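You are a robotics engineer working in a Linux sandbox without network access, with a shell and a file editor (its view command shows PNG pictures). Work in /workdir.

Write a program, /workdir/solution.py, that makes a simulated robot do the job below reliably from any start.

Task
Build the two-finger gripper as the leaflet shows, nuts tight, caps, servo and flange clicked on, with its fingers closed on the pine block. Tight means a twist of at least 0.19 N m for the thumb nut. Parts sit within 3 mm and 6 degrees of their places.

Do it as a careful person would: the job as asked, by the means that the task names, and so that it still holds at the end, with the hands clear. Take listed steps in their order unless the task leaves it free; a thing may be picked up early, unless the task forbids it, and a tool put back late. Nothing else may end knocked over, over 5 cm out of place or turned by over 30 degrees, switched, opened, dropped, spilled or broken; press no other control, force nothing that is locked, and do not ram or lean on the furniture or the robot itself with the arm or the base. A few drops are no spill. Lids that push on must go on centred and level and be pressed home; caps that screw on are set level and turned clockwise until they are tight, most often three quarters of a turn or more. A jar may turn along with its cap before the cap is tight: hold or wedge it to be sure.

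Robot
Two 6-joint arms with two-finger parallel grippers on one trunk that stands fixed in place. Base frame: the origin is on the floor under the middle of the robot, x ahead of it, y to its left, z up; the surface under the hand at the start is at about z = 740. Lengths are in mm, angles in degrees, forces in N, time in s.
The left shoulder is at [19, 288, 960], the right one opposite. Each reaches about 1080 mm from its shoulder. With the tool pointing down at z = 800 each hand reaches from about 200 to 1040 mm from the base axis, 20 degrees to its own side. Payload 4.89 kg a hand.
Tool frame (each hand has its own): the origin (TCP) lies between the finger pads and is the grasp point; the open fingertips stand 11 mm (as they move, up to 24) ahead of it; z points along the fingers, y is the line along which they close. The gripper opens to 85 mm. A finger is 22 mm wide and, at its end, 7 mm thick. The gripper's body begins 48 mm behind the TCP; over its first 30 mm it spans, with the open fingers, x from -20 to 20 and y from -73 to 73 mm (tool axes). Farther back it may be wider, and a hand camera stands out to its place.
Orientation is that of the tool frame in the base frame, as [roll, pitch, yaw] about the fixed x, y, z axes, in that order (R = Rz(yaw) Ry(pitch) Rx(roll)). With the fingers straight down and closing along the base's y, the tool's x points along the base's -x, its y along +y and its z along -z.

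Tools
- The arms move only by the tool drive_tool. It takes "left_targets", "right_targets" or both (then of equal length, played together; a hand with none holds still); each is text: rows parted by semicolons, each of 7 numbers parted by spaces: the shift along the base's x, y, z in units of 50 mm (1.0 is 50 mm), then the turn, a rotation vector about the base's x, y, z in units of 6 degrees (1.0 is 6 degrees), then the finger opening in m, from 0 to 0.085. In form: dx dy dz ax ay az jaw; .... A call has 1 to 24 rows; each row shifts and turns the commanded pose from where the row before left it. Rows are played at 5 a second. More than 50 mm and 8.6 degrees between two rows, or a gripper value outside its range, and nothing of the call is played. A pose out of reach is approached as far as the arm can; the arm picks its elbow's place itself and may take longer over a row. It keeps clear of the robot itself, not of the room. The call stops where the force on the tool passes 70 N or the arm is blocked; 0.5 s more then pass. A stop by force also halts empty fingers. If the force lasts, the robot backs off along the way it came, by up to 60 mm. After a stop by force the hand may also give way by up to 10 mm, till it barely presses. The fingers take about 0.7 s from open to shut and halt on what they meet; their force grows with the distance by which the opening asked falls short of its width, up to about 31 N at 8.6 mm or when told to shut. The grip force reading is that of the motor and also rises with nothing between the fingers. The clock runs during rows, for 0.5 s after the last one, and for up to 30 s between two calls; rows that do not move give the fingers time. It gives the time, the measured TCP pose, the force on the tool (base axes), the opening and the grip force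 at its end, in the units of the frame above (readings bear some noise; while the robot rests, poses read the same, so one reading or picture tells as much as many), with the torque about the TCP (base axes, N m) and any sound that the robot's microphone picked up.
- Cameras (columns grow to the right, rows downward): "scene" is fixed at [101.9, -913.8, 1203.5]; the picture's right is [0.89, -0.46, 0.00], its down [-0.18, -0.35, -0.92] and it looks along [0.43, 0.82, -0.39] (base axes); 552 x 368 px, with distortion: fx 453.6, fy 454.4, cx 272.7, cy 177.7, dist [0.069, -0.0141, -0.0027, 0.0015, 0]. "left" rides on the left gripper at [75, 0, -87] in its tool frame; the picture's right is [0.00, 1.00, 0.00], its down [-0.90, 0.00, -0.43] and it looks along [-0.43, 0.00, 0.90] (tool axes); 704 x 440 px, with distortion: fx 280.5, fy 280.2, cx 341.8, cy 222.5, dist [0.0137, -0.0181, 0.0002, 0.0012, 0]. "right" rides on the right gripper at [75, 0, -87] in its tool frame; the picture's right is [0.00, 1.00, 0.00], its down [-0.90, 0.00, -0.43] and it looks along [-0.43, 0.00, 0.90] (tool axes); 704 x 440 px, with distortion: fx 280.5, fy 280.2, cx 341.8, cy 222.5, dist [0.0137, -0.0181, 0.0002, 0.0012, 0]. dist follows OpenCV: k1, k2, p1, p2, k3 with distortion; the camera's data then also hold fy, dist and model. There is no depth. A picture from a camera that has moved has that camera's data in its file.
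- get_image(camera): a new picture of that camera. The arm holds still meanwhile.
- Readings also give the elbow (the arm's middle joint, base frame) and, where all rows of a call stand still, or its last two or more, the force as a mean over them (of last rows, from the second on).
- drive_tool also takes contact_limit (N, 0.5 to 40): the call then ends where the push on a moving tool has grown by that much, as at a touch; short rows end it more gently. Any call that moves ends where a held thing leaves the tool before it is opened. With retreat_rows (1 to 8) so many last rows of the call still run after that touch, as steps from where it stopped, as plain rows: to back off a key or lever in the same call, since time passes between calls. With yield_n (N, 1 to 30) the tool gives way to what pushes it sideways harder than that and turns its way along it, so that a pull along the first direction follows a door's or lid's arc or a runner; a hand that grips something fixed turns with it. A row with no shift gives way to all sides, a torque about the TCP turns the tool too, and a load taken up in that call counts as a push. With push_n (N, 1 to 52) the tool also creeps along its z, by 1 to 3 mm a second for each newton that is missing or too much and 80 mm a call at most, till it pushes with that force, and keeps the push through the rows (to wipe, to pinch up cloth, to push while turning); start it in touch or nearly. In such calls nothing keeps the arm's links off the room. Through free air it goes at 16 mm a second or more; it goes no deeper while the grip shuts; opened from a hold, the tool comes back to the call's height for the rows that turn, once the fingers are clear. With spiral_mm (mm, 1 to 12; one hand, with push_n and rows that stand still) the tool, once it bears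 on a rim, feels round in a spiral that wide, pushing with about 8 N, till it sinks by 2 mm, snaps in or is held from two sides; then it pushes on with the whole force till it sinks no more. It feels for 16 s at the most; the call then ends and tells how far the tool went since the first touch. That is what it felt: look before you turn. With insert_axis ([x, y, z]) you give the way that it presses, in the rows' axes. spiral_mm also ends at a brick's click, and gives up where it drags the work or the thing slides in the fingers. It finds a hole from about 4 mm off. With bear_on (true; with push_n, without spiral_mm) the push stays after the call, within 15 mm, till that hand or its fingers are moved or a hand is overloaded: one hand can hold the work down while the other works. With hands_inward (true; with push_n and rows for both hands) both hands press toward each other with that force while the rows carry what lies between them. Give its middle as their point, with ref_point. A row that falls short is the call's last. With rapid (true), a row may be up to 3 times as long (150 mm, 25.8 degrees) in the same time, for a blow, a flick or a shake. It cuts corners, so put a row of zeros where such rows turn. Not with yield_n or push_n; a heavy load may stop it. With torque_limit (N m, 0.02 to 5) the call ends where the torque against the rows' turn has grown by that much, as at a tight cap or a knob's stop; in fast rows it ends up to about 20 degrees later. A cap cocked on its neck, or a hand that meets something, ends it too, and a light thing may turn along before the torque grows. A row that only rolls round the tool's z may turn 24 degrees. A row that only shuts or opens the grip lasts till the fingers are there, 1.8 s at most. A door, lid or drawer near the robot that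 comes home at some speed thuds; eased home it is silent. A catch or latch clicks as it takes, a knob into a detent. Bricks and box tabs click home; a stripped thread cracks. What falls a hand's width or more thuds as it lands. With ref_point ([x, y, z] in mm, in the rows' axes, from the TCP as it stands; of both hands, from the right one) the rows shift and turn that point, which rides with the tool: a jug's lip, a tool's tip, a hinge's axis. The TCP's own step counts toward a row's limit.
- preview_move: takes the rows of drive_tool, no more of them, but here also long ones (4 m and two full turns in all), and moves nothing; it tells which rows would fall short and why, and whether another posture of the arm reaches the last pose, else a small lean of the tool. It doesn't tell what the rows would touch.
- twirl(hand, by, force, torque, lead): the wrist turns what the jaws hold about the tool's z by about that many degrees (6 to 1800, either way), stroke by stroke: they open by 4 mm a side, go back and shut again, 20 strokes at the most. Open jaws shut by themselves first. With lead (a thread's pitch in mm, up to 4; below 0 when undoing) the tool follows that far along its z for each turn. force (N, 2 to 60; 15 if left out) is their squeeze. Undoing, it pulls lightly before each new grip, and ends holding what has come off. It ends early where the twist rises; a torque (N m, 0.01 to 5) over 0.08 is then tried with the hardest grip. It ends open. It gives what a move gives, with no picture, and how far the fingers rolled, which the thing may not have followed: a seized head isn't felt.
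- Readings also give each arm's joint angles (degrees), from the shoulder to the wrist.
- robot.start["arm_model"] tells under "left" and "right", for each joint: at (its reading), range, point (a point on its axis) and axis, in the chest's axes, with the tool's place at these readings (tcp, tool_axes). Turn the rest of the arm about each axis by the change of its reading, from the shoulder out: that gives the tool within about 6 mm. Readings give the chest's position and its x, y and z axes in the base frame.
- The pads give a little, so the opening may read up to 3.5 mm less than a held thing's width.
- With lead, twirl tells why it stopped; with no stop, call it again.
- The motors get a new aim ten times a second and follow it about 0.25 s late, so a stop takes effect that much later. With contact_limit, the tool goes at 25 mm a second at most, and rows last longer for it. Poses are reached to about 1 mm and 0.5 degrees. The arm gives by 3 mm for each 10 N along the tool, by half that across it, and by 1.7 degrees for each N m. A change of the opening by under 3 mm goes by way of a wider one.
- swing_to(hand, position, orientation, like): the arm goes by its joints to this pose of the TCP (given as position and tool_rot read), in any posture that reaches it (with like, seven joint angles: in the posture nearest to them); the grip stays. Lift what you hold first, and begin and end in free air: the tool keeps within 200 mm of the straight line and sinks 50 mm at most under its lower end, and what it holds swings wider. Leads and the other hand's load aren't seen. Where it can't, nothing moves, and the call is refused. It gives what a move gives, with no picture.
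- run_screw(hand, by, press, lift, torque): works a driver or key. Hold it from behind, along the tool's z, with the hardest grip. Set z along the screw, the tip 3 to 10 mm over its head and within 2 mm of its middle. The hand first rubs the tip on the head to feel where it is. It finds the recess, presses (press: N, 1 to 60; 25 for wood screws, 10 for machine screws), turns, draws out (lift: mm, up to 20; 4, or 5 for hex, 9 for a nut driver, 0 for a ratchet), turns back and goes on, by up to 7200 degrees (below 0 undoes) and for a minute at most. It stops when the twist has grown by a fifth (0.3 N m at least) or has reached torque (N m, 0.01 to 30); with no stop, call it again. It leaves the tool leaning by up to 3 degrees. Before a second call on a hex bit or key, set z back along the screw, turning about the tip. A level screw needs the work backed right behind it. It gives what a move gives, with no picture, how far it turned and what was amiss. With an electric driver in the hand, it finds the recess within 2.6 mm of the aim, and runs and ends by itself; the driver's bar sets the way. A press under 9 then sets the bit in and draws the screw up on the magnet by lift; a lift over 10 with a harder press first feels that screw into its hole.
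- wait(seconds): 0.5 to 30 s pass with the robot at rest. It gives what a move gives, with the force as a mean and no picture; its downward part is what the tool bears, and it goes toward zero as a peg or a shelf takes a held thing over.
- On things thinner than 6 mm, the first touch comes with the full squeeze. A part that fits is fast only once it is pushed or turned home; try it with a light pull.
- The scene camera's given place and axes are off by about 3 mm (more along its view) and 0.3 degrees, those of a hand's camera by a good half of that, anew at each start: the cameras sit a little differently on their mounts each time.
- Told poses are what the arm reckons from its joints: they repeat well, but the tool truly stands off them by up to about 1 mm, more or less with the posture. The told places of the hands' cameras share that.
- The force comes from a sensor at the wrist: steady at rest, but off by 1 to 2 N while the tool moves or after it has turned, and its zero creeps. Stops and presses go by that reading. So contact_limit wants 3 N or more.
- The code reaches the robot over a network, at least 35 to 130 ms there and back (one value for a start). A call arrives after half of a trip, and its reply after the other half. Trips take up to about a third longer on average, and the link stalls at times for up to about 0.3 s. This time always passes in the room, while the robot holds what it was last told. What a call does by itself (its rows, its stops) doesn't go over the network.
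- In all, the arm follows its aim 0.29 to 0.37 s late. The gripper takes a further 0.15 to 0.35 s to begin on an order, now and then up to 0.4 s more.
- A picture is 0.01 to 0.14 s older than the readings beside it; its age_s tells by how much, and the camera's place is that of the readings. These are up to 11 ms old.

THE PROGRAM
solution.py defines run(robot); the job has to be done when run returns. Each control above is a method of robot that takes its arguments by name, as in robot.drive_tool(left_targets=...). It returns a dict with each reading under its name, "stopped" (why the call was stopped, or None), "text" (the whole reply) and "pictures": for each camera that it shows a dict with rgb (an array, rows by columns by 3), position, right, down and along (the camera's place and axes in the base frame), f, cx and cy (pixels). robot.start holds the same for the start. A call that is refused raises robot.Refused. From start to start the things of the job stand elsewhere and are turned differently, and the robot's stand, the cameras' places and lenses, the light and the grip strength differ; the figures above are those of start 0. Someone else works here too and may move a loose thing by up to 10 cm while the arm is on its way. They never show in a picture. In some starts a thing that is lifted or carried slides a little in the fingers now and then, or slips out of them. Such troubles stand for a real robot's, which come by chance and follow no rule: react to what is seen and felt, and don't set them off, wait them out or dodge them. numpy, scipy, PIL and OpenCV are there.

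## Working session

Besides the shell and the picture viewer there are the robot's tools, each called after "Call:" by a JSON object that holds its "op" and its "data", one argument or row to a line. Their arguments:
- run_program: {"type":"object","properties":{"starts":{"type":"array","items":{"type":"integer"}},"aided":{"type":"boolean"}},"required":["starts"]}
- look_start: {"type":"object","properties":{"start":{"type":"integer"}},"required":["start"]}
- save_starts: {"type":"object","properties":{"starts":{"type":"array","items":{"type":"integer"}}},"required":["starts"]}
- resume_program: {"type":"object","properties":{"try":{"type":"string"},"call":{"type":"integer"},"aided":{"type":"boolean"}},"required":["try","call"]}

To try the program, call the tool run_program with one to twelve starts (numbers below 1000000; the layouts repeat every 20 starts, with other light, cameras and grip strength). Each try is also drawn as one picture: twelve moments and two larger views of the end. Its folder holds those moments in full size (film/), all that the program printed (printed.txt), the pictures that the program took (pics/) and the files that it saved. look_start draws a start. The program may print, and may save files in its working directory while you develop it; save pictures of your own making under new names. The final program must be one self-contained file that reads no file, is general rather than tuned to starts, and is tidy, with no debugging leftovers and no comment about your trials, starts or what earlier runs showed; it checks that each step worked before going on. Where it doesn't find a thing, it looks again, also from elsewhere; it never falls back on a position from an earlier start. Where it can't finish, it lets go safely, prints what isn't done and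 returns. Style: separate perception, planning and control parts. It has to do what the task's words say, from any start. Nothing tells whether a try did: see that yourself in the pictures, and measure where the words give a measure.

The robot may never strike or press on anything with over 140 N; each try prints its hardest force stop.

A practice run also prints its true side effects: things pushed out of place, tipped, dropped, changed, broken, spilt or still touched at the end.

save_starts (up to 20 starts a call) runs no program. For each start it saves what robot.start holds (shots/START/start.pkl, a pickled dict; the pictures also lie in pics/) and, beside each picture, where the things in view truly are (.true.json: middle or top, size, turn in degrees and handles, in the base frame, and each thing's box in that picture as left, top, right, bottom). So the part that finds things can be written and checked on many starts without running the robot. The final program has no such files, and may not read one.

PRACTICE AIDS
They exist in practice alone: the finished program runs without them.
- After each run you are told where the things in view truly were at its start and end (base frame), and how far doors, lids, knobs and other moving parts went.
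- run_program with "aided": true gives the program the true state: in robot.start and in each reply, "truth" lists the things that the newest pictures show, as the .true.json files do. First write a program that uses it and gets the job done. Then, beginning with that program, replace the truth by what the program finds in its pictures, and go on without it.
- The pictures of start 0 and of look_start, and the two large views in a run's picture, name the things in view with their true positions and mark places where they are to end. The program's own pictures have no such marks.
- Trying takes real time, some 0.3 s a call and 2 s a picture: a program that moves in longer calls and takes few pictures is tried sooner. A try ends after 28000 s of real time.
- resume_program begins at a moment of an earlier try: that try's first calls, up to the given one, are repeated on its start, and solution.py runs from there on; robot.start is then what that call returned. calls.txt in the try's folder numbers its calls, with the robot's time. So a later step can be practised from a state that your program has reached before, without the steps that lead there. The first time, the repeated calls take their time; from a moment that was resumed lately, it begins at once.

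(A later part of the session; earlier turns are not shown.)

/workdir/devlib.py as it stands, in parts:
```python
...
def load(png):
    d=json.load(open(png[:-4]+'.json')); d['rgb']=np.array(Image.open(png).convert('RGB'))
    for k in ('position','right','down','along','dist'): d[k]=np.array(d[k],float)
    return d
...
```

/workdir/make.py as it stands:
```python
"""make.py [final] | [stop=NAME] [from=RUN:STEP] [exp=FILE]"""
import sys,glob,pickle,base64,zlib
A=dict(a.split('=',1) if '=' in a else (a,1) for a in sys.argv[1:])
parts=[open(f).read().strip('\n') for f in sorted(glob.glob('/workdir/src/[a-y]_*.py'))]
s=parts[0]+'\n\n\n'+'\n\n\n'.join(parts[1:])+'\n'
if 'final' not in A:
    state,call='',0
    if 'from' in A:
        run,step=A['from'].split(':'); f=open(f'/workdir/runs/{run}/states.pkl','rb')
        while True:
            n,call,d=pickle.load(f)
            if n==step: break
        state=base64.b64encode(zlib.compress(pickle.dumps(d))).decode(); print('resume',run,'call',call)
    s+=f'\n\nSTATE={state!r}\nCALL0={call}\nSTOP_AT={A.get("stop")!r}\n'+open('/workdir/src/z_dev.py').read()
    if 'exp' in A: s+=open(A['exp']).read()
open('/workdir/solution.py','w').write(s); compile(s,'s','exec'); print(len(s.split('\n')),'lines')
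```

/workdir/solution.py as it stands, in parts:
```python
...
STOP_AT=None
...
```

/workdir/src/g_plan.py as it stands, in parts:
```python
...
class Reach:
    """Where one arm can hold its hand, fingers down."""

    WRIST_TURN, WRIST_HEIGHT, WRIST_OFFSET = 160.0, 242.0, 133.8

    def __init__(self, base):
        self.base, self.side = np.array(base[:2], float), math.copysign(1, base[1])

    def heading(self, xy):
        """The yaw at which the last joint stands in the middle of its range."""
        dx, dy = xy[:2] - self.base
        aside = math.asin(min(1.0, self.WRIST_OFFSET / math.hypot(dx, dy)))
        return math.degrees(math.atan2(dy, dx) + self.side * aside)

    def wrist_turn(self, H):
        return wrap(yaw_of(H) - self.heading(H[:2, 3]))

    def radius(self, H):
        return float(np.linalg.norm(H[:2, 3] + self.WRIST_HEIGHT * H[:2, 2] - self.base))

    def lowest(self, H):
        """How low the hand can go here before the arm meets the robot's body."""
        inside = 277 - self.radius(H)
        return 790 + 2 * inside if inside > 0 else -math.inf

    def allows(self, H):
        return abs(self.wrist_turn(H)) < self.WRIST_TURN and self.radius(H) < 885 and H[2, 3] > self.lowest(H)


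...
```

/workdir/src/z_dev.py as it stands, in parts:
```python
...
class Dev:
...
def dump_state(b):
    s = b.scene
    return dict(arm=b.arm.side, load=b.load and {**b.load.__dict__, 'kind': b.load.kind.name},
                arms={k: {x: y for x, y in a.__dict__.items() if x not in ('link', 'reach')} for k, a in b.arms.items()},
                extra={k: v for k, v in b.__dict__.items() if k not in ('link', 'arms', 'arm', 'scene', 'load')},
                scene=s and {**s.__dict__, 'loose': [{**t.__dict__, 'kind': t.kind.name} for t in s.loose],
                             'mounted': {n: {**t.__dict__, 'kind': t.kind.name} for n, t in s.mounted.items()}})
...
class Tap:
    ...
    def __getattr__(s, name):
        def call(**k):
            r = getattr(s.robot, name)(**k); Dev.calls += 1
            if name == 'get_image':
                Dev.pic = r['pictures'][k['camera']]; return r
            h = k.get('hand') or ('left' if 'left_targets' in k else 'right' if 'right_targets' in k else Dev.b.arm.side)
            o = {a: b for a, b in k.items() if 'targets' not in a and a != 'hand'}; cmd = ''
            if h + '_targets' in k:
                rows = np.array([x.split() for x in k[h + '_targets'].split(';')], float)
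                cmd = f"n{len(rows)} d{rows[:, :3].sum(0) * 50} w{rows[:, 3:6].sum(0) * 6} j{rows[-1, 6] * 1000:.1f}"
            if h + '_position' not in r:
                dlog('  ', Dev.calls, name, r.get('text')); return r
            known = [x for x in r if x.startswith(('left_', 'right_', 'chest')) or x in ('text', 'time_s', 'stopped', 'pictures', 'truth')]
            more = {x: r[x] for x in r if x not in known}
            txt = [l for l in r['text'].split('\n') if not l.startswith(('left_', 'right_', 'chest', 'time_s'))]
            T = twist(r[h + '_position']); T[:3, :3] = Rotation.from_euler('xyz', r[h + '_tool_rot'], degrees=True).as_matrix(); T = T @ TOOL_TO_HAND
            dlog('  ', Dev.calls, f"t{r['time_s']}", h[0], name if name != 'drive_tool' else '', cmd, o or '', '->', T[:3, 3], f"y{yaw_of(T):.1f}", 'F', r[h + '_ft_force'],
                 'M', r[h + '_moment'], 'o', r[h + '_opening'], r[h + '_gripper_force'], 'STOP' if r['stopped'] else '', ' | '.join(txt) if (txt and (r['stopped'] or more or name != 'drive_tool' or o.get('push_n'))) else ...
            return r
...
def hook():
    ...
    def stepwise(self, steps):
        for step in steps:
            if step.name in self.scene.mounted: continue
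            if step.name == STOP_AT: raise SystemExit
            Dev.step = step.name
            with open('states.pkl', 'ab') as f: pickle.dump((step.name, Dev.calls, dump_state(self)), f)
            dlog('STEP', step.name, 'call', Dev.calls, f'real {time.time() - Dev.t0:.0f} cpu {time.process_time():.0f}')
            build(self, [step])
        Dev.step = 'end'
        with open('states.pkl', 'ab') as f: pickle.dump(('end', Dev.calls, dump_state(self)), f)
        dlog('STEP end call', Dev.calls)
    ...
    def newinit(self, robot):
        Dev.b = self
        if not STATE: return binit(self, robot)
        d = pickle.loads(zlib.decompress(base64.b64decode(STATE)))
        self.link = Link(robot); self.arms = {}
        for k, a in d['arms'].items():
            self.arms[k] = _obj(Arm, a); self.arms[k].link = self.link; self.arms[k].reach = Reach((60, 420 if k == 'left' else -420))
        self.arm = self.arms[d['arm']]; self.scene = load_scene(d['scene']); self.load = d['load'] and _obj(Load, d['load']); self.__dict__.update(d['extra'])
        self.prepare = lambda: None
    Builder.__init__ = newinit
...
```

```bash
cd /workdir; python -c "
import pickle,numpy as np
d=pickle.load(open('shots/0/start.pkl','rb'))
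print(d.keys())
for s in ('left','right'):
    for k,v in d['arm_model'][s].items(): print(s,k,np.round(v,2).tolist())
"; cat mot.txt | head -60
```

```text
dict_keys(['stopped', 'text', 'time_s', 'left_position', 'left_tool_rot', 'left_ft_force', 'left_moment', 'left_opening', 'left_gripper_force', 'left_joint angles', 'left_elbow', 'right_position', 'right_tool_rot', 'right_ft_force', 'right_moment', 'right_opening', 'right_gripper_force', 'right_joint angles', 'right_elbow', 'chest position', 'chest axes', 'pictures', 'arm_model'])
left at [17.34, 11.45, 0.0, 99.36, 110.91, 90.07, 17.45]
left range [[-170.0, 170.0], [-95.0, 112.0], [0.0, 0.0], [2.0, 164.0], [-66.0, 273.0], [-170.0, 170.0], [-175.0, 175.0]]
left point [[60.0, 420.0, 0.0], [18.9, 288.3, 0.0], [18.9, 288.3, 0.0], [138.4, 388.2, 416.5], [488.2, 278.9, 277.3], [450.3, 157.7, 277.3], [546.0, 128.0, 177.4]]
left axis [[0.0, 0.0, -1.0], [0.3, 0.95, 0.0], [0.0, 0.0, 0.0], [0.3, 0.95, 0.0], [-0.3, -0.95, 0.0], [0.95, -0.3, 0.0], [-0.0, -0.0, 1.0]]
import numpy as np, pickle, time, json
from scipy.spatial.transform import Rotation as Rot
np.set_printoptions(precision=2,suppress=True,linewidth=200)
def rpy(a): return Rot.from_euler('xyz',a,degrees=True).as_matrix()
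def Rz(d): return Rot.from_euler('z',d,degrees=True).as_matrix()
def Ry(d): return Rot.from_euler('y',d,degrees=True).as_matrix()
DOWN=np.diag([-1.,1,-1])
def yawof(R): 
    M=R@DOWN.T; return np.degrees(np.arctan2(M[1,0]-M[0,1],M[0,0]+M[1,1]))
class B:
    def __init__(s,robot):
        s.r=robot; s.st=robot.start; s.jaw={h:min(0.085,robot.start[h+'_opening']/1000) for h in('left','right')}
        s.cmd={h:s.pose(h) for h in s.jaw}; s.log=[]
    def pose(s,h): return np.array(s.st[h+'_position'],float),rpy(s.st[h+'_tool_rot'])
    def call(s,name,**k):
        r=getattr(s.r,name)(**k)
        if 'left_position' in r: s.st=r
        return r
    def rows(s,h,rows,**k):
        t='; '.join(' '.join('%.5f'%v for v in r) for r in rows)
        r=s.call('drive_tool',**{h+'_targets':t},**k)
        p,R=s.cmd[h]
        for q in rows:
            p=p+np.array(q[:3])*50; R=Rot.from_rotvec(np.radians(np.array(q[3:6])*6)).as_matrix()@R
        s.cmd[h]=s.pose(h) if r['stopped'] or 'push_n' in k else (p,R)
        return r
    def rel(s,h,d,w=(0,0,0),jaw=None,step=40,hold=0,**k):
        if jaw is not None: s.jaw[h]=jaw/1000
        d=np.array(d,float);w=np.array(w,float)
        n=int(max(1,np.ceil(np.linalg.norm(d)/step),np.ceil(np.linalg.norm(w)/8)))
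        rows=[list(d/n/50)+list(w/n/6)+[s.jaw[h]]]*n+[[0]*6+[s.jaw[h]]]*hold
        while rows:
            r=s.rows(h,rows[:24],**k); rows=rows[24:]
            if r['stopped']: print('stopped',r['stopped']); break
        return r
    def move(s,h,p=None,yaw=None,**k):
        p0,R0=s.cmd[h]
        d=np.zeros(3) if p is None else np.array(p,float)-p0
        w=np.zeros(3) if yaw is None else np.array([0,0,yaw-yawof(R0)])
        return s.rel(h,d,w,**k)
    def err(s,h,p,yaw):
        p0,R0=s.pose(h); return np.array(p)-p0,np.degrees(Rot.from_matrix(Rz(yaw)@DOWN@R0.T).as_rotvec())
    def pic(s,h,tag=''):
        r=s.call('get_image',camera=h); p=dict(r['pictures'][h]); p['tag']=tag; p['hand']=h
        if h!='scene': p['tcp'],p['R']=s.pose(h); p['opening']=s.st[h+'_opening']
        s.log.append(p); return p
    def save(s): pickle.dump(s.log,open('log.pkl','wb'))
    def show(s,h,tag=''):
        st=s.st
        print(tag,'t',st['time_s'],h,st[h+'_position'],st[h+'_tool_rot'],'F',st[h+'_ft_force'],'M',st[h+'_moment'],'open',st[h+'_opening'],st[h+'_gripper_force'],'stop',st['stopped'])Traceback (most recent call last):
  File "<string>", line 6, in <module>
    for k,v in d['arm_model'][s].items(): print(s,k,np.round(v,2).tolist())
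                                                    ~~~~~~~~^^^^^
    return _wrapfunc(a, 'round', decimals=decimals, out=out)
    return _wrapit(obj, method, *args, **kwds)
    result = getattr(arr, method)(*args, **kwds)
numpy._core._exceptions._UFuncOutputCastingError: Cannot cast ufunc 'multiply' output from dtype('float64') to dtype('bool') with casting rule 'same_kind'
```

```bash
cd /workdir; sed -i 's/WRIST_TURN, WRIST_HEIGHT, WRIST_OFFSET = 160.0/WRIST_TURN, WRIST_HEIGHT, WRIST_OFFSET = 167.0/' src/g_plan.py; python t11.py 0
```

```text
red gear link     right  cost 6.0 place 0.1 gap 6 pinch [35.   0.   1.5] 180 at [ 598.92 -395.14] turn -164->9 z 824 0.0s
blue gear link    left   cost 5.4 place 0.3 gap 6 pinch [35.   0.   1.5] 0 at [634.34 257.13] turn -92->-24 z 807 0.0s
red plain link    left   cost 75.9 place 75.3 gap 6 pinch [27.   0.   1.5] 0 at [331.7  -62.16] turn 38->-102 z 825 0.1s
blue plain link   left   cost 23.7 place 12.3 gap 6 pinch [45.   0.   1.5] 0 at [646.11  92.27] turn 95->-20 z 825 0.0s
drive pinion      right  cost 2.2 place 0.2 gap 6 pinch [ 0.  0. 12.] 30 at [ 351.59 -120.01] turn 1->18 z 836 0.1s
gear cover        left   cost 5.9 place 0.9 gap 6 pinch [-12.    0.    1.5] 0 at [626.87 417.77] turn -167->-68 z 820 0.0s
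rear thumb nut    right  cost 2.2 place 0.2 gap 6 pinch [0. 0. 4.] 15 at [ 391.67 -208.24] turn 2->2 z 827 0.1s
front thumb nut   right  cost 0.4 place 0.4 gap 6 pinch [0. 0. 4.] 45 at [ 303.72 -189.47] turn 25->-4 z 827 0.1s
flange            left   cost 13.5 place 1.3 gap 6 pinch [2.5 0.  6. ] 180 at [ 304.68 -348.22] turn 37->101 z 836 0.0s
servo             left   cost 3.4 place 0.9 gap 6 pinch [ 9.5  0.  14. ] 0 at [309.82  86.9 ] turn -27->-70 z 834 0.0s
red finger        right  cost 15.7 place 1.5 gap 6 pinch [98.6 13.9 13. ] 0 at [ 502.81 -261.94] turn 14->-119 z 836 0.0s
blue finger       left   cost 16.3 place 0.7 gap 6 pinch [ 98.6 -13.9  13. ] 0 at [379.58 376.76] turn -96->-57 z 868 0.1s
rear red cap      left   cost 2.9 place 2.9 gap 6 pinch [0. 0. 3.] -90 at [361.13 190.73] turn -73->0 z 827 0.1s
front red cap     left   cost 3.0 place 3.0 gap 6 pinch [0. 0. 3.] -30 at [360.47   7.01] turn 9->3 z 831 0.1s
rear blue cap     right  cost 5.1 place 3.0 gap 6 pinch [0. 0. 3.] 0 at [ 368.46 -303.15] turn 3->-17 z 840 0.1s
front blue cap    right  cost 3.1 place 3.1 gap 6 pinch [0. 0. 3.] 15 at [ 600.46 -326.49] turn 19->-15 z 840 0.1s
red pad           right  cost 2.7 place 0.8 gap 6 pinch [0. 0. 6.] 0 at [ 464.49 -500.19] turn 162->61 z 878 0.0s
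blue pad          left   cost 4.4 place 0.7 gap 6 pinch [0. 0. 6.] 0 at [443.69 510.  ] turn 103->-57 z 861 0.1s
pine block        right  cost 4.6 place 0.8 gap 6 pinch [ 0.  0. 62.] 0 at [ 452.   -406.64] turn 105->66 z 897 0.0s
```

```bash
cd /workdir; python make.py stop="gear cover"; ls runs/005*; ls tmp | head -80
```

```text
1607 lines
calls.txt
film
film.png
log.pkl
pics
printed.txt
solution.py
a.png
a.txt
b.png
b.txt
dim.pkl
dim2.pkl
f.png
h.png
leaf0.png
leaf1.png
leaf2.png
mos.png
o.png
r.png
scenes0.png
scenes1.png
sv0.png
sv1.png
sv2.png
sv3.png
```

Call:
{"op": "run_program", "data": {
  "starts": [0]
}}

```text
start 0: the program ran to its end; ended at 312 s after 189 calls; force stops 0; side effects: none; picture: runs/009_start0/film.png
truly, at the start (base frame, mm): blue gear link middle [634.0, 258.0, 754.0], turned -97.0 degrees; plain link middle [645.0, 93.0, 754.0], turned 78.0 degrees; blue finger middle [379.0, 376.0, 756.0], turned -88.0 degrees; finger pad middle [444.0, 510.0, 752.0], turned -44.0 degrees; red gear link middle [599.0, -393.0, 754.0], turned 5.0 degrees; plain link middle [332.0, -60.0, 754.0], turned -9.0 degrees; red finger middle [505.0, -260.0, 756.0], turned 20.0 degrees; finger pad middle [466.0, -498.0, 752.0], turned 132.0 degrees; drive pinion middle [352.0, -118.0, 752.0], turned 160.0 degrees; gear cover middle [626.0, 419.0, 747.0], turned -154.0 degrees; pine block middle [453.0, -404.0, 786.0], turned -92.0 degrees; pivot cap middle [360.0, 8.0, 748.0], turned 128.0 degrees; pivot cap middle [361.0, 192.0, 748.0], turned 32.0 degrees; thumb nut middle [392.0, -207.0, 749.0], turned 164.0 degrees; pivot cap middle [369.0, -302.0, 748.0], turned -111.0 degrees; pivot cap middle [601.0, -325.0, 748.0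], turned -31.0 degrees
truly, at the end (base frame, mm): blue gear link middle [531.0, 77.0, 770.0], turned -47.0 degrees; plain link middle [526.0, 33.0, 770.0], turned -48.0 degrees; blue finger middle [379.0, 376.0, 756.0], turned -88.0 degrees; finger pad middle [444.0, 510.0, 752.0], turned -44.0 degrees; red gear link middle [459.0, 76.0, 770.0], turned -132.0 degrees; plain link middle [465.0, 33.0, 770.0], turned -132.0 degrees; red finger middle [505.0, -260.0, 756.0], turned 20.0 degrees; finger pad middle [466.0, -498.0, 752.0], turned 132.0 degrees; drive pinion middle [507.0, 127.0, 768.0], turned -172.0 degrees; gear cover middle [626.0, 419.0, 747.0], turned -154.0 degrees; pine block middle [453.0, -404.0, 786.0], turned -92.0 degrees; pivot cap middle [360.0, 8.0, 748.0], turned 128.0 degrees; pivot cap middle [361.0, 192.0, 748.0], turned 32.0 degrees; thumb nut middle [392.0, -207.0, 749.0], turned 164.0 degrees; pivot cap middle [369.0, -302.0, 748.0], turned -111.0 degrees; pivot cap middle [601.0, -325.0, 748.0], turned -31.0 degrees
calls 189 step drive pinion real 450
```

```bash
cd /workdir; grep -v '^   ' runs/009_start0/trace.txt | cut -c1-170 | head -90; sed -n '/STEP red gear/,/STEP blue gear/p' runs/009_start0/trace.txt | cut -c1-220
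```

```text
CAL [ 1.25  0.76  1.34  0.18 -0.13  0.16] [495.76  89.78 739.42  -0.    -0.   -90.04] 0.81
CAL [ 0.81  0.03 -0.65  0.06  0.1  -0.06] [494.78  89.92 739.12   0.     0.   -89.97] 0.82
STEP red gear link call 47 real 146 cpu 17
 pick right [ 598.12 -393.32  753.37] yaw -175 cost 3.4 gap 6 pinch [35.   0.   1.5] 180
 pick right [ 598.34 -393.42  753.37] yaw -175 cost 3.1 gap 6 pinch [35.   0.   1.5] 180
 settled [  0.13  -0.12 -34.97] [-0.11  0.09  0.16]
 held [ 0.04  0.07 -0.03  0.   -0.24  0.01] 0.78
 held [-0.01  0.03 -0.07 -0.01  0.22  0.03] 0.77
 bed [-0.18  0.22 -0.12  0.01  0.02  0.01] 0.81
 goal [447.59  64.37 781.69] 48.00 tilt 0.13
 settled [  0.09  -0.03 -15.01] [ 0.08 -0.03 -0.2 ]
 settled [ -0.11  -0.33 -11.81] [ 0.08 -0.03 -0.2 ]
 bed [ 0.   -0.03 -0.12 -0.01  0.02 -0.01] 0.78
 mounted red gear link [ -0.01 -24.01  16.3 ] -42.16 was [  0.  -24.   16.3] -42.00 0.82
STEP blue gear link call 67 real 202 cpu 18
 pick left [634.02 257.94 753.37] yaw -97 cost 5.4 gap 6 pinch [35.   0.   1.5] 0
 pick left [633.56 257.9  753.37] yaw -97 cost 1.9 gap 6 pinch [35.   0.   1.5] 0
 settled [  0.34  -0.13 -35.27] [0.   0.   0.21]
 held [ 0.22  0.07  0.09  0.05  0.13 -0.21] 0.75
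 held [ 0.04 -0.03 -0.13  0.02 -0.17  0.  ] 0.80
 bed [ 0.06 -0.26 -0.12 -0.04  0.01 -0.1 ] 0.87
 mounted red gear link [  0.03 -24.18  16.3 ] -42.23 was [ -0.01 -24.01  16.3 ] -42.16 0.81
 goal [543.38  63.57 782.21] -47.64 tilt 0.10
 settled [ -0.22   0.87 -15.49] [-0.05  0.09  0.36]
 settled [  0.08  -0.33 -11.89] [ 0.03  0.16 -0.14]
 bed [-0.03 -0.12 -0.12 -0.05  0.02 -0.11] 0.88
 mounted blue gear link [ 0.03 23.94 16.3 ] 42.39 was [ 0.  24.  16.3] 42.23 0.80
STEP red plain link call 99 real 263 cpu 18
 pick left [331.16 -60.28 753.37] yaw -9 cost 17.7 gap 6 pinch [45.   0.   1.5] 0
 pick left [331.73 -60.32 753.37] yaw -9 cost 17.1 gap 6 pinch [45.   0.   1.5] 0
 settled [  0.17   0.34 -34.37] [ 0.05 -0.31 -0.06]
 held [ 0.22  0.14  0.22 -0.01 -0.28 -0.04] 0.72
 held [ 0.06  0.06  0.05 -0.    0.38 -0.2 ] 0.63
 bed [ 0.08 -0.21  0.01 -0.01  0.03 -0.11] 0.83
 goal [453.77  19.65 782.55] -132.07 tilt 0.16
 settled [  0.77   0.25 -14.85] [-0.09 -0.04  0.23]
 settled [  0.07   0.15 -12.25] [ 0.11  0.32 -0.27]
 bed [-0.   -0.06  0.27  0.01  0.04 -0.09] 0.86
 mounted red plain link [ 37.03 -12.05  16.3 ] -42.04 was [ 37.05 -12.    16.3 ] -42.23 0.60
STEP blue plain link call 129 real 324 cpu 19
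 pick left [645.17  93.09 753.37] yaw 78 cost 23.6 gap 6 pinch [45.   0.   1.5] 0
 pick left [645.09  93.77 753.37] yaw 78 cost 20.9 gap 6 pinch [45.   0.   1.5] 0
 settled [ -0.49  -0.14 -34.27] [ 0.35  0.23 -0.06]
 held [ 0.13  0.12  0.16  0.01  0.   -0.44] 0.72
 held [ 0.06 -0.22 -0.05  0.01 -0.17 -0.02] 0.63
 bed [-0.2  -0.09 -0.03 -0.04  0.01 -0.1 ] 0.83
 goal [538.23  19.26 781.97] -47.22 tilt 0.44
 settled [ -0.37   0.36 -14.33] [ 0.13 -0.08  0.08]
 settled [  0.23  -0.34 -11.73] [ 0.06 -0.01  0.08]
 bed [-0.49 -0.17 -0.06 -0.04  0.03 -0.11] 0.85
 mounted blue plain link [37.1  12.01 16.3 ] 42.40 was [37.05 12.   16.3 ] 42.39 0.71
STEP drive pinion call 161 real 394 cpu 19
 pick right [ 351.93 -118.95  751.77] yaw 28 cost 2.2 gap 6 pinch [ 0.  0. 12.] 30
 pick right [ 352.09 -118.13  751.77] yaw 28 cost 0.2 gap 6 pinch [ 0.  0. 12.] 30
 settled [  0.29   0.47 -30.65] [ 0.05 -0.09 -0.13]
 held [ 0.74  0.05 -0.01  0.   -0.06 -0.26] 0.76
 held [-0.11  0.12 -0.02  0.02 -0.03 -4.55] 0.73
 bed [-0.03  0.01 -0.33  0.01  0.03  0.03] 0.81
 mounted blue gear link [-0.   23.91 16.3 ] 43.23 was [ 0.03 23.94 16.3 ] 42.39 0.79
 goal [506.36 126.17 791.8 ] 60.29 tilt 0.19
 settled [ -0.04   0.37 -14.7 ] [-0.52 -0.13 -0.21]
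 settled [  0.06   0.37 -11.7 ] [ 0.16  0.06 -0.21]
 bed [-0.06  0.04 -0.17  0.    0.05  0.02] 0.83
 mounted drive pinion [-37.01  12.08  16.3 ] 115.73 was [-37.1  12.   16.3] 115.43 0.80
STEP red gear link call 47 real 146 cpu 17
 pick right [ 598.12 -393.32  753.37] yaw -175 cost 3.4 gap 6 pinch [35.   0.   1.5] 180
   48 t110.4 r  n24 d[  59.76 -250.07   -1.89] w[   0.      0.   -172.13] j85.0  -> [ 555.5 -141.2  822.3] y-3.0 F [0.5, -0.2, -0.6] M [-0.04, 0.06, 0.07] o 85.1 0.1  right joints allow a turn about the tool's z of: [150
   49 t115.9 r  n24 d[  59.76 -250.07   -1.89] w[   0.      0.   -172.13] j85.0  -> [ 614.8 -391.8  820.5] y-174.6 F [1.0, -0.4, -1.3] M [-0.07, 0.08, 0.14] o 85.1 0.0  right joints allow a turn about the tool's z of: [1
   50 LOOK 16 ['look', 'approach']
 pick right [ 598.34 -393.42  753.37] yaw -175 cost 3.1 gap 6 pinch [35.   0.   1.5] 180
   51 t118.3 r  n5 d[  0.21  -0.06 -20.  ] w[0.   0.   0.17] j28.0  -> [ 614.9 -391.8  800.3] y-175.0 F [1.4, -0.5, -0.8] M [-0.07, 0.15, 0.15] o 28.0 0.0  right joints allow a turn about the tool's z of: [10.0, -330.0]
 settled [  0.13  -0.12 -34.97] [-0.11  0.09  0.16]
   52 t120.4 r  n7 d[  0.     0.   -34.97] w[0. 0. 0.] j28.0 {'contact_limit': 5.0} -> [ 614.5 -391.4  765.3] y-175.0 F [-0.1, 0.4, 0.0] M [-0.05, -0.02, 0.0] o 28.0 0.0  right joints allow a turn about the tool's z of: 
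   53 t122.1 r  n3 d[0. 0. 0.] w[0. 0. 0.] j4.0  -> [ 614.5 -391.4  765.4] y-174.5 F [-0.3, 0.7, 0.1] M [-0.06, -0.07, 0.01] o 16.0 30.8  right joints allow a turn about the tool's z of: [10.0, -330.0]
   54 t123.1 r  n2 d[ 0.  0. 20.] w[0. 0. 0.] j4.0  -> [ 614.1 -391.6  785.1] y-174.5 F [0.3, 0.6, -0.9] M [-0.08, 0.02, 0.0] o 16.0 31.0  right joints allow a turn about the tool's z of: [10.0, -330.0]
   55 LOOK 17 ['look', 'fetch']
 held [ 0.04  0.07 -0.03  0.   -0.24  0.01] 0.78
   56 t128.8 r  n24 d[-105.13  286.73   37.98] w[  0.16  -0.04 140.08] j4.0  -> [ 509.6 -105.6  822.8] y-34.5 F [-0.2, 0.0, -0.2] M [0.08, 0.0, -0.05] o 16.0 30.7  right joints allow a turn about the tool's z of: [120.0,
   57 t132.4 r  n15 d[-62.12 169.43  -9.61] w[-0.01  0.11 82.78] j4.0  -> [447.   63.4 814.2] y48.2 F [-1.3, 0.4, 0.1] M [0.05, -0.11, -0.11] o 16.0 30.7  right joints allow a turn about the tool's z of: [180.0, -160.0]
   58 t133.7 r  n3 d[  0.   0. -14.] w[0. 0. 0.] j4.0 {'contact_limit': 5.0} -> [446.5  63.  799.3] y48.2 F [0.0, -0.5, 0.2] M [0.06, 0.01, -0.01] o 16.0 30.9  right joints allow a turn about the tool's z of: [180.0, -16
   59 LOOK 18 ['look', 'line_up']
 held [-0.01  0.03 -0.07 -0.01  0.22  0.03] 0.77
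 bed [-0.18  0.22 -0.12  0.01  0.02  0.01] 0.81
 goal [447.59  64.37 781.69] 48.00 tilt 0.13
   60 t134.8 r  n1 d[-0.19  0.14 -3.04] w[ 0.18 -0.12 -0.02] j4.0  -> [446.6  62.9 797.1] y48.2 F [0.4, 0.4, -0.3] M [-0.06, 0.05, -0.01] o 16.0 31.3  right joints allow a turn about the tool's z of: [180.0, -160.0]
   61 t135.7 r  n1 d[0.79 1.18 0.  ] w[ 0.06 -0.02 -0.16] j4.0  -> [447.5  64.4 796.7] y48.2 F [0.3, -0.2, -0.3] M [0.04, 0.04, 0.01] o 16.0 31.1  right joints allow a turn about the tool's z of: [180.0, -160.0]
 settled [  0.09  -0.03 -15.01] [ 0.08 -0.03 -0.2 ]
   62 t136.5 r  n1 d[ 0.    0.   -3.01] w[0. 0. 0.] j4.0 {'contact_limit': 5.0} -> [447.7  64.7 793.5] y48.2 F [0.2, 0.0, -0.9] M [-0.02, 0.04, 0.0] o 16.0 30.8  right joints allow a turn about the tool's z of: [180.0, -
 settled [ -0.11  -0.33 -11.81] [ 0.08 -0.03 -0.2 ]
   63 t138.9 r  n8 d[  0.   0. -16.] w[0. 0. 0.] j4.0 {'contact_limit': 7} -> [447.9  64.5 781.5] y48.1 F [1.2, 0.4, 0.9] M [-0.12, 0.02, -0.04] o 16.0 30.9 STOP right joints allow a turn about the tool's z of: [180.0, -
   64 t140.4 r  n1 d[0. 0. 0.] w[0. 0. 0.] j22.0  -> [447.   65.3 781.5] y48.2 F [0.0, 0.4, -0.2] M [-0.06, 0.01, -0.01] o 22.1 0.0  right joints allow a turn about the tool's z of: [180.0, -160.0]
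   65 t141.7 r  n3 d[ 0.   0.  43.5] w[0. 0. 0.] j22.0  -> [447.   64.3 825.1] y48.1 F [0.0, 0.1, 0.1] M [-0.01, 0.01, -0.01] o 22.1 0.0  right joints allow a turn about the tool's z of: [180.0, -160.0]
   66 t144.4 r  n5 d[-0.79 -1.18 11.71] w[-0.06  0.02  0.16] j85.0  -> [446.3  63.1 836.1] y48.2 F [0.1, 0.2, -0.3] M [-0.03, 0.0, -0.02] o 85.1 0.0  right joints allow a turn about the tool's z of: [180.0, -160.0]
   67 LOOK 19 ['look', 'mount']
 bed [ 0.   -0.03 -0.12 -0.01  0.02 -0.01] 0.78
 mounted red gear link [ -0.01 -24.01  16.3 ] -42.16 was [  0.  -24.   16.3] -42.00 0.82
STEP blue gear link call 67 real 202 cpu 18
```

View /workdir/runs/009_start0/film.png

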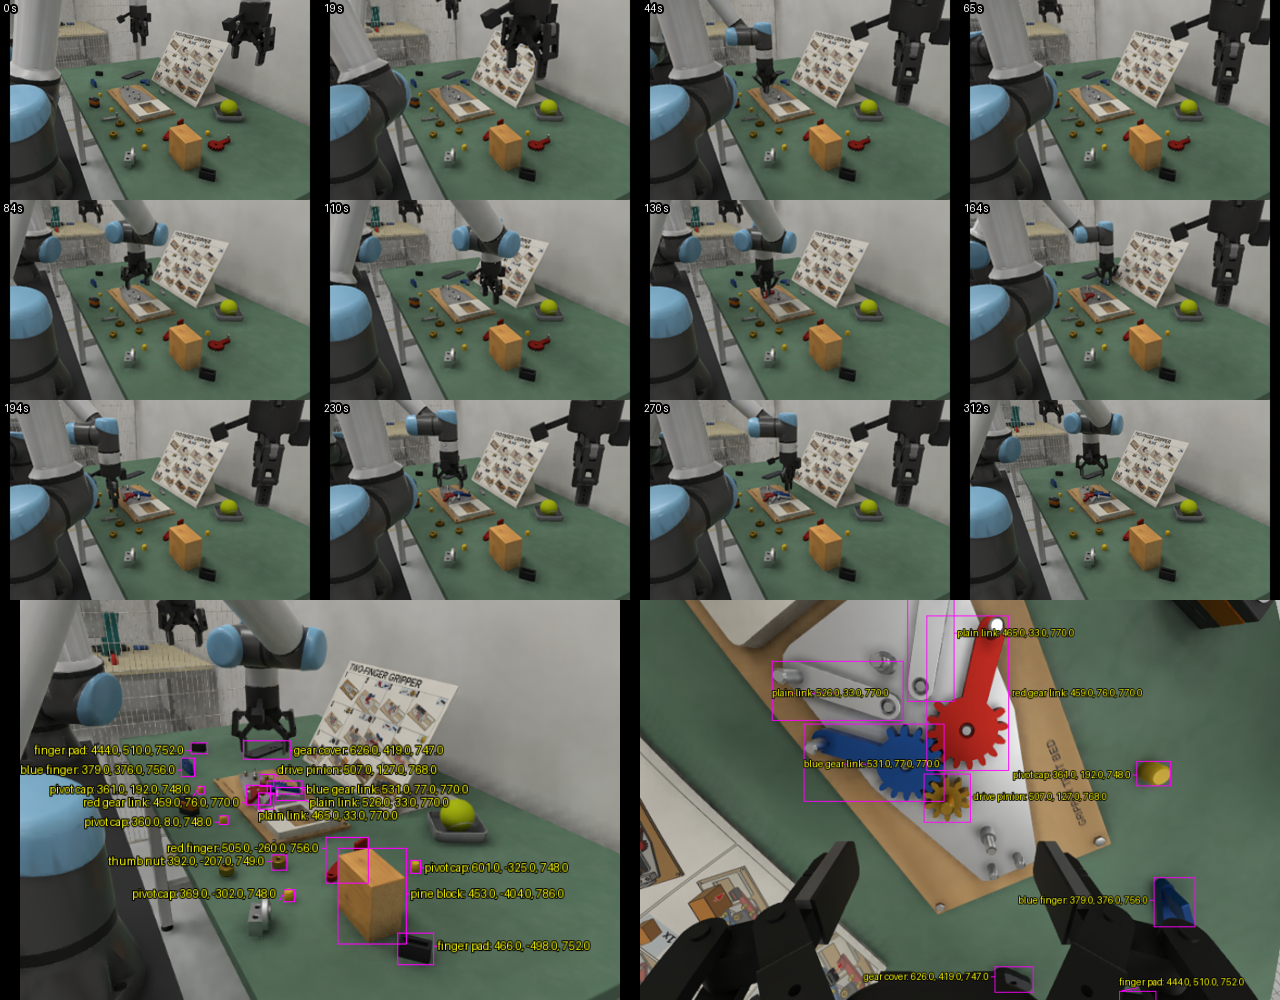

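```bash
cd /workdir; python - <<'E'
s=open('src/z_dev.py').read()
s=s.replace("""            if step.name == STOP_AT: raise SystemExit
            Dev.step = step.name
            with open('states.pkl', 'ab') as f: pickle.dump((step.name, Dev.calls, dump_state(self)), f)
""","""            Dev.step = step.name
            with open('states.pkl', 'ab') as f: pickle.dump((step.name, Dev.calls, dump_state(self)), f)
            if step.name == STOP_AT: raise SystemExit
""")
s=s.replace("""if not l.startswith(('left_', 'right_', 'chest', 'time_s'))]""","""if not l.startswith(('left_', 'right_', 'chest', 'time_s')) and 'joints allow' not in l]""")
s=s.replace("""' | '.join(txt) if (txt and (r['stopped'] or more or name != 'drive_tool' or o.get('push_n'))) else '')""","""' | '.join(txt).replace('the commanded pose now lies on the row\\'s line, as far along as the tool got', ''))""")
open('src/z_dev.py','w').write(s)
E
sed -n '/^   63 /p' runs/009_start0/trace.txt; head -5 runs/009_start0/calls.txt; python make.py from=009_start0:"drive pinion"
```

```text
   63 t138.9 r  n8 d[  0.   0. -16.] w[0. 0. 0.] j4.0 {'contact_limit': 7} -> [447.9  64.5 781.5] y48.1 F [1.2, 0.4, 0.9] M [-0.12, 0.02, -0.04] o 16.0 30.9 STOP right joints allow a turn about the tool's z of: [180.0, -160.0] | stopped in row 8 (right hand): the force on the tool changed by as much as was asked; the commanded pose now lies on the row's line, as far along as the tool got
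1 1.1 s drive_tool
2 2.5 s drive_tool
3 2.6 s get_image
4 4.5 s drive_tool
5 4.6 s get_image
resume 009_start0 call 161
1607 lines
```

Call:
{"op": "resume_program", "data": {
  "try": "009_start0",
  "call": 161
}}

```text
start 0: the program ran to its end; ended at 273 s after 0 calls; force stops 0; side effects: none; picture: runs/010_start0/film.png
truly, at the start (base frame, mm): blue gear link middle [634.0, 258.0, 754.0], turned -97.0 degrees; plain link middle [645.0, 93.0, 754.0], turned 78.0 degrees; blue finger middle [379.0, 376.0, 756.0], turned -88.0 degrees; finger pad middle [444.0, 510.0, 752.0], turned -44.0 degrees; red gear link middle [599.0, -393.0, 754.0], turned 5.0 degrees; plain link middle [332.0, -60.0, 754.0], turned -9.0 degrees; red finger middle [505.0, -260.0, 756.0], turned 20.0 degrees; finger pad middle [466.0, -498.0, 752.0], turned 132.0 degrees; drive pinion middle [352.0, -118.0, 752.0], turned 160.0 degrees; gear cover middle [626.0, 419.0, 747.0], turned -154.0 degrees; pine block middle [453.0, -404.0, 786.0], turned -92.0 degrees; pivot cap middle [360.0, 8.0, 748.0], turned 128.0 degrees; pivot cap middle [361.0, 192.0, 748.0], turned 32.0 degrees; thumb nut middle [392.0, -207.0, 749.0], turned 164.0 degrees; pivot cap middle [369.0, -302.0, 748.0], turned -111.0 degrees; pivot cap middle [601.0, -325.0, 748.0], turned -31.0 degrees
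truly, at the end (base frame, mm): blue gear link middle [531.0, 77.0, 770.0], turned -47.0 degrees; plain link middle [526.0, 33.0, 770.0], turned -48.0 degrees; blue finger middle [379.0, 376.0, 756.0], turned -88.0 degrees; finger pad middle [444.0, 510.0, 752.0], turned -44.0 degrees; red gear link middle [459.0, 76.0, 770.0], turned -132.0 degrees; plain link middle [465.0, 33.0, 770.0], turned -132.0 degrees; red finger middle [505.0, -260.0, 756.0], turned 20.0 degrees; finger pad middle [466.0, -498.0, 752.0], turned 132.0 degrees; drive pinion middle [352.0, -118.0, 752.0], turned 160.0 degrees; gear cover middle [626.0, 419.0, 747.0], turned -154.0 degrees; pine block middle [453.0, -404.0, 786.0], turned -92.0 degrees; pivot cap middle [360.0, 8.0, 748.0], turned 128.0 degrees; pivot cap middle [361.0, 192.0, 748.0], turned 32.0 degrees; thumb nut middle [392.0, -207.0, 749.0], turned 164.0 degrees; pivot cap middle [369.0, -302.0, 748.0], turned -111.0 degrees; pivot cap middle [601.0, -325.0, 748.0], turned -31.0 degrees
Traceback (most recent call last):
  File "solution.py", line 1601, in run
    try: (EXPERIMENT or plain_run)(Tap(robot))
         ~~~~~~~~~~~~~~~~~~~~~~~~~^^^^^^^^^^^^
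  File "solution.py", line 1496, in run
    builder.build(leaflet_steps())
    ~~~~~~~~~~~~~^^^^^^^^^^^^^^^^^
  File "solution.py", line 1579, in stepwise
    with open('states.pkl', 'ab') as f: pickle.dump((step.name, Dev.calls, dump_state(self)), f)
                                        ~~~~~~~~~~~^^^^^^^^^^^^^^^^^^^^^^^^^^^^^^^^^^^^^^^^^^^^^
AttributeError: Can't get local object 'hook.<locals>.newinit.<locals>.<lambda>'

calls 161 step drive pinion real 275
```

```bash
cd /workdir; sed -i 's/        self.prepare = lambda: None/        Builder.prepare = lambda self: None/' src/z_dev.py; python make.py from=009_start0:"drive pinion"
```

```text
resume 009_start0 call 161
1607 lines
```

Call:
{"op": "resume_program", "data": {
  "try": "009_start0",
  "call": 161
}}

```text
start 0: the program ran to its end; ended at 329 s after 34 calls; force stops 0; side effects: none; picture: runs/011_start0/film.png
truly, at the start (base frame, mm): blue gear link middle [634.0, 258.0, 754.0], turned -97.0 degrees; plain link middle [645.0, 93.0, 754.0], turned 78.0 degrees; blue finger middle [379.0, 376.0, 756.0], turned -88.0 degrees; finger pad middle [444.0, 510.0, 752.0], turned -44.0 degrees; red gear link middle [599.0, -393.0, 754.0], turned 5.0 degrees; plain link middle [332.0, -60.0, 754.0], turned -9.0 degrees; red finger middle [505.0, -260.0, 756.0], turned 20.0 degrees; finger pad middle [466.0, -498.0, 752.0], turned 132.0 degrees; drive pinion middle [352.0, -118.0, 752.0], turned 160.0 degrees; gear cover middle [626.0, 419.0, 747.0], turned -154.0 degrees; pine block middle [453.0, -404.0, 786.0], turned -92.0 degrees; pivot cap middle [360.0, 8.0, 748.0], turned 128.0 degrees; pivot cap middle [361.0, 192.0, 748.0], turned 32.0 degrees; thumb nut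 middle [392.0, -207.0, 749.0], turned 164.0 degrees; pivot cap middle [369.0, -302.0, 748.0], turned -111.0 degrees; pivot cap middle [601.0, -325.0, 748.0], turned -31.0 degrees
truly, at the end (base frame, mm): blue gear link middle [531.0, 77.0, 770.0], turned -47.0 degrees; plain link middle [526.0, 33.0, 770.0], turned -48.0 degrees; blue finger middle [379.0, 376.0, 756.0], turned -88.0 degrees; finger pad middle [444.0, 510.0, 752.0], turned -44.0 degrees; red gear link middle [459.0, 76.0, 770.0], turned -132.0 degrees; plain link middle [465.0, 33.0, 770.0], turned -132.0 degrees; red finger middle [505.0, -260.0, 756.0], turned 20.0 degrees; finger pad middle [466.0, -498.0, 752.0], turned 132.0 degrees; drive pinion middle [507.0, 127.0, 768.0], turned -172.0 degrees; gear cover middle [545.0, 100.0, 773.0], turned -113.0 degrees; pine block middle [453.0, -404.0, 786.0], turned -92.0 degrees; pivot cap middle [360.0, 8.0, 748.0], turned 128.0 degrees; pivot cap middle [361.0, 192.0, 748.0], turned 32.0 degrees; thumb nut middle [392.0, -207.0, 749.0], turned 164.0 degrees; pivot cap middle [369.0, -302.0, 748.0], turned -111.0 degrees; pivot cap middle [601.0, -325.0, 748.0], turned -31.0 degrees
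trouble 195 the left hand didn't get where it was sent
Not done: the left hand didn't get where it was sent.
calls 195 step gear cover real 94
```

```bash
cd /workdir; sed -n '/STEP gear cover/,$p' runs/011_start0/trace.txt | cut -c1-260
```

```text
STEP gear cover call 184 real 60 cpu 1
 pick left [625.4  418.86 746.52] yaw 27 cost 6.8 gap 6 pinch [-12.    0.    1.5] 180
   185 t312.9 r  n22 d[ -45.92 -746.24  191.75] w[ -0.02  -0.18 -99.95] j85.0  -> [ 457.7 -622.3 1038.9] y-43.5 F [0.7, -0.3, -0.9] M [-0.03, 0.09, 0.08] o 84.8 0.0  
   186 t316.3 l  n14 d[ 165.4  -201.14 -222.75] w[  0.     0.   -17.41] j85.0  -> [626.7 416.4 816.8] y26.5 F [1.0, 2.9, 1.6] M [-0.34, 0.17, -0.18] o 85.1 0.0  
   187 LOOK 4 ['look', 'approach']
 pick left [626.35 419.25 746.52] yaw 26 cost 4.7 gap 6 pinch [-12.    0.    1.5] 180
   188 t318.6 l  n5 d[  0.95   0.4  -25.  ] w[ 0.    0.   -0.33] j66.0  -> [627.8 417.2 791.8] y26.0 F [1.2, 2.8, 1.8] M [-0.31, 0.19, -0.17] o 66.4 0.1  
   189 t319.4 l  n1 d[-0.39  1.53  0.  ] w[-0.14  0.11  0.19] j66.0  -> [627.  418.3 791.7] y26.0 F [1.3, 3.0, 2.0] M [-0.34, 0.2, -0.18] o 66.4 0.0  
   190 t320.3 l  n1 d[0.18 0.49 0.  ] w[-0.11  0.08  0.14] j66.0  -> [627.7 419.3 792.1] y26.5 F [1.4, 2.5, 1.8] M [-0.27, 0.22, -0.18] o 66.4 0.1  
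 settled [ -0.39  -0.19 -30.43] [-0.18  0.13 -0.26]
   191 t322.4 l  n7 d[  0.     0.   -30.43] w[0. 0. 0.] j66.0 {'contact_limit': 5.0} -> [627.8 419.2 762. ] y26.5 F [0.1, 0.4, 0.4] M [-0.07, 0.01, 0.0] o 66.4 0.0  
   192 t324.1 l  n3 d[0. 0. 0.] w[0. 0. 0.] j42.0  -> [627.8 419.2 762.1] y26.5 F [0.0, 0.1, 0.2] M [-0.03, 0.0, 0.01] o 54.1 31.1  
   193 t325.1 l  n2 d[ 0.  0. 20.] w[0. 0. 0.] j42.0  -> [627.6 419.5 781.5] y26.5 F [0.1, 0.2, -1.3] M [-0.03, 0.01, -0.01] o 54.1 30.6  
   194 LOOK 5 ['look', 'fetch']
 held [-0.01  0.01  0.02 -0.02 -0.03 -0.2 ] 0.66
   195 t328.6 l  n13 d[-131.35 -318.85   46.45] w[ 0.45 -0.1  63.65] j42.0  -> [495.9  99.1 828. ] y90.0 F [1.0, 3.1, 1.1] M [-0.38, 0.18, -0.13] o 42.4 0.0 STOP stopped in row 13 (left hand): the held thing left the tool; the commanded pose is now the measure
TROUBLE 195 the left hand didn't get where it was sent
```

View /workdir/runs/011_start0/film.png

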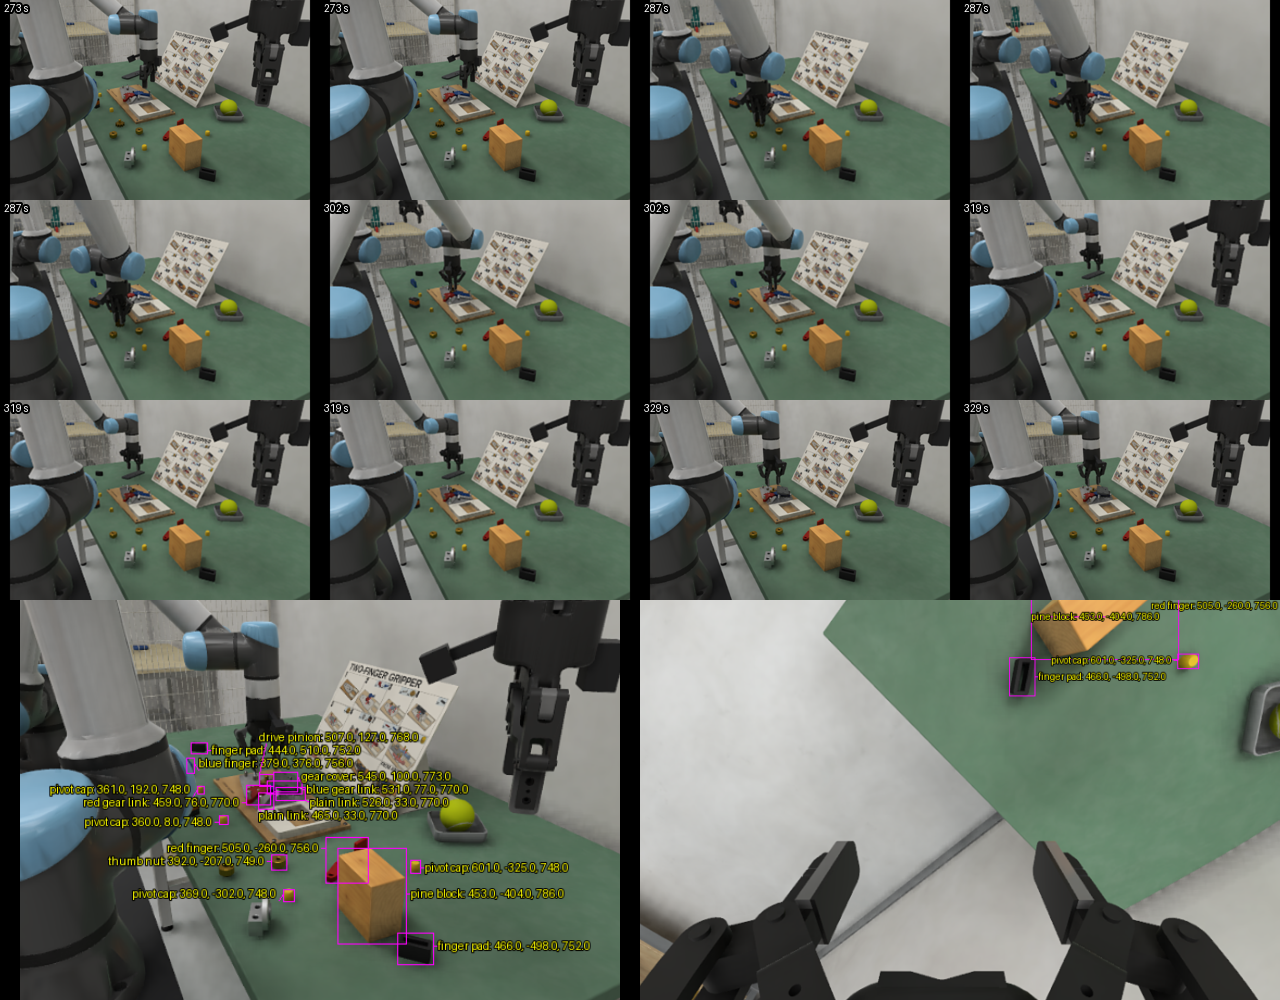

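```bash
cd /workdir
python make.py
```

```text
1607 lines
```

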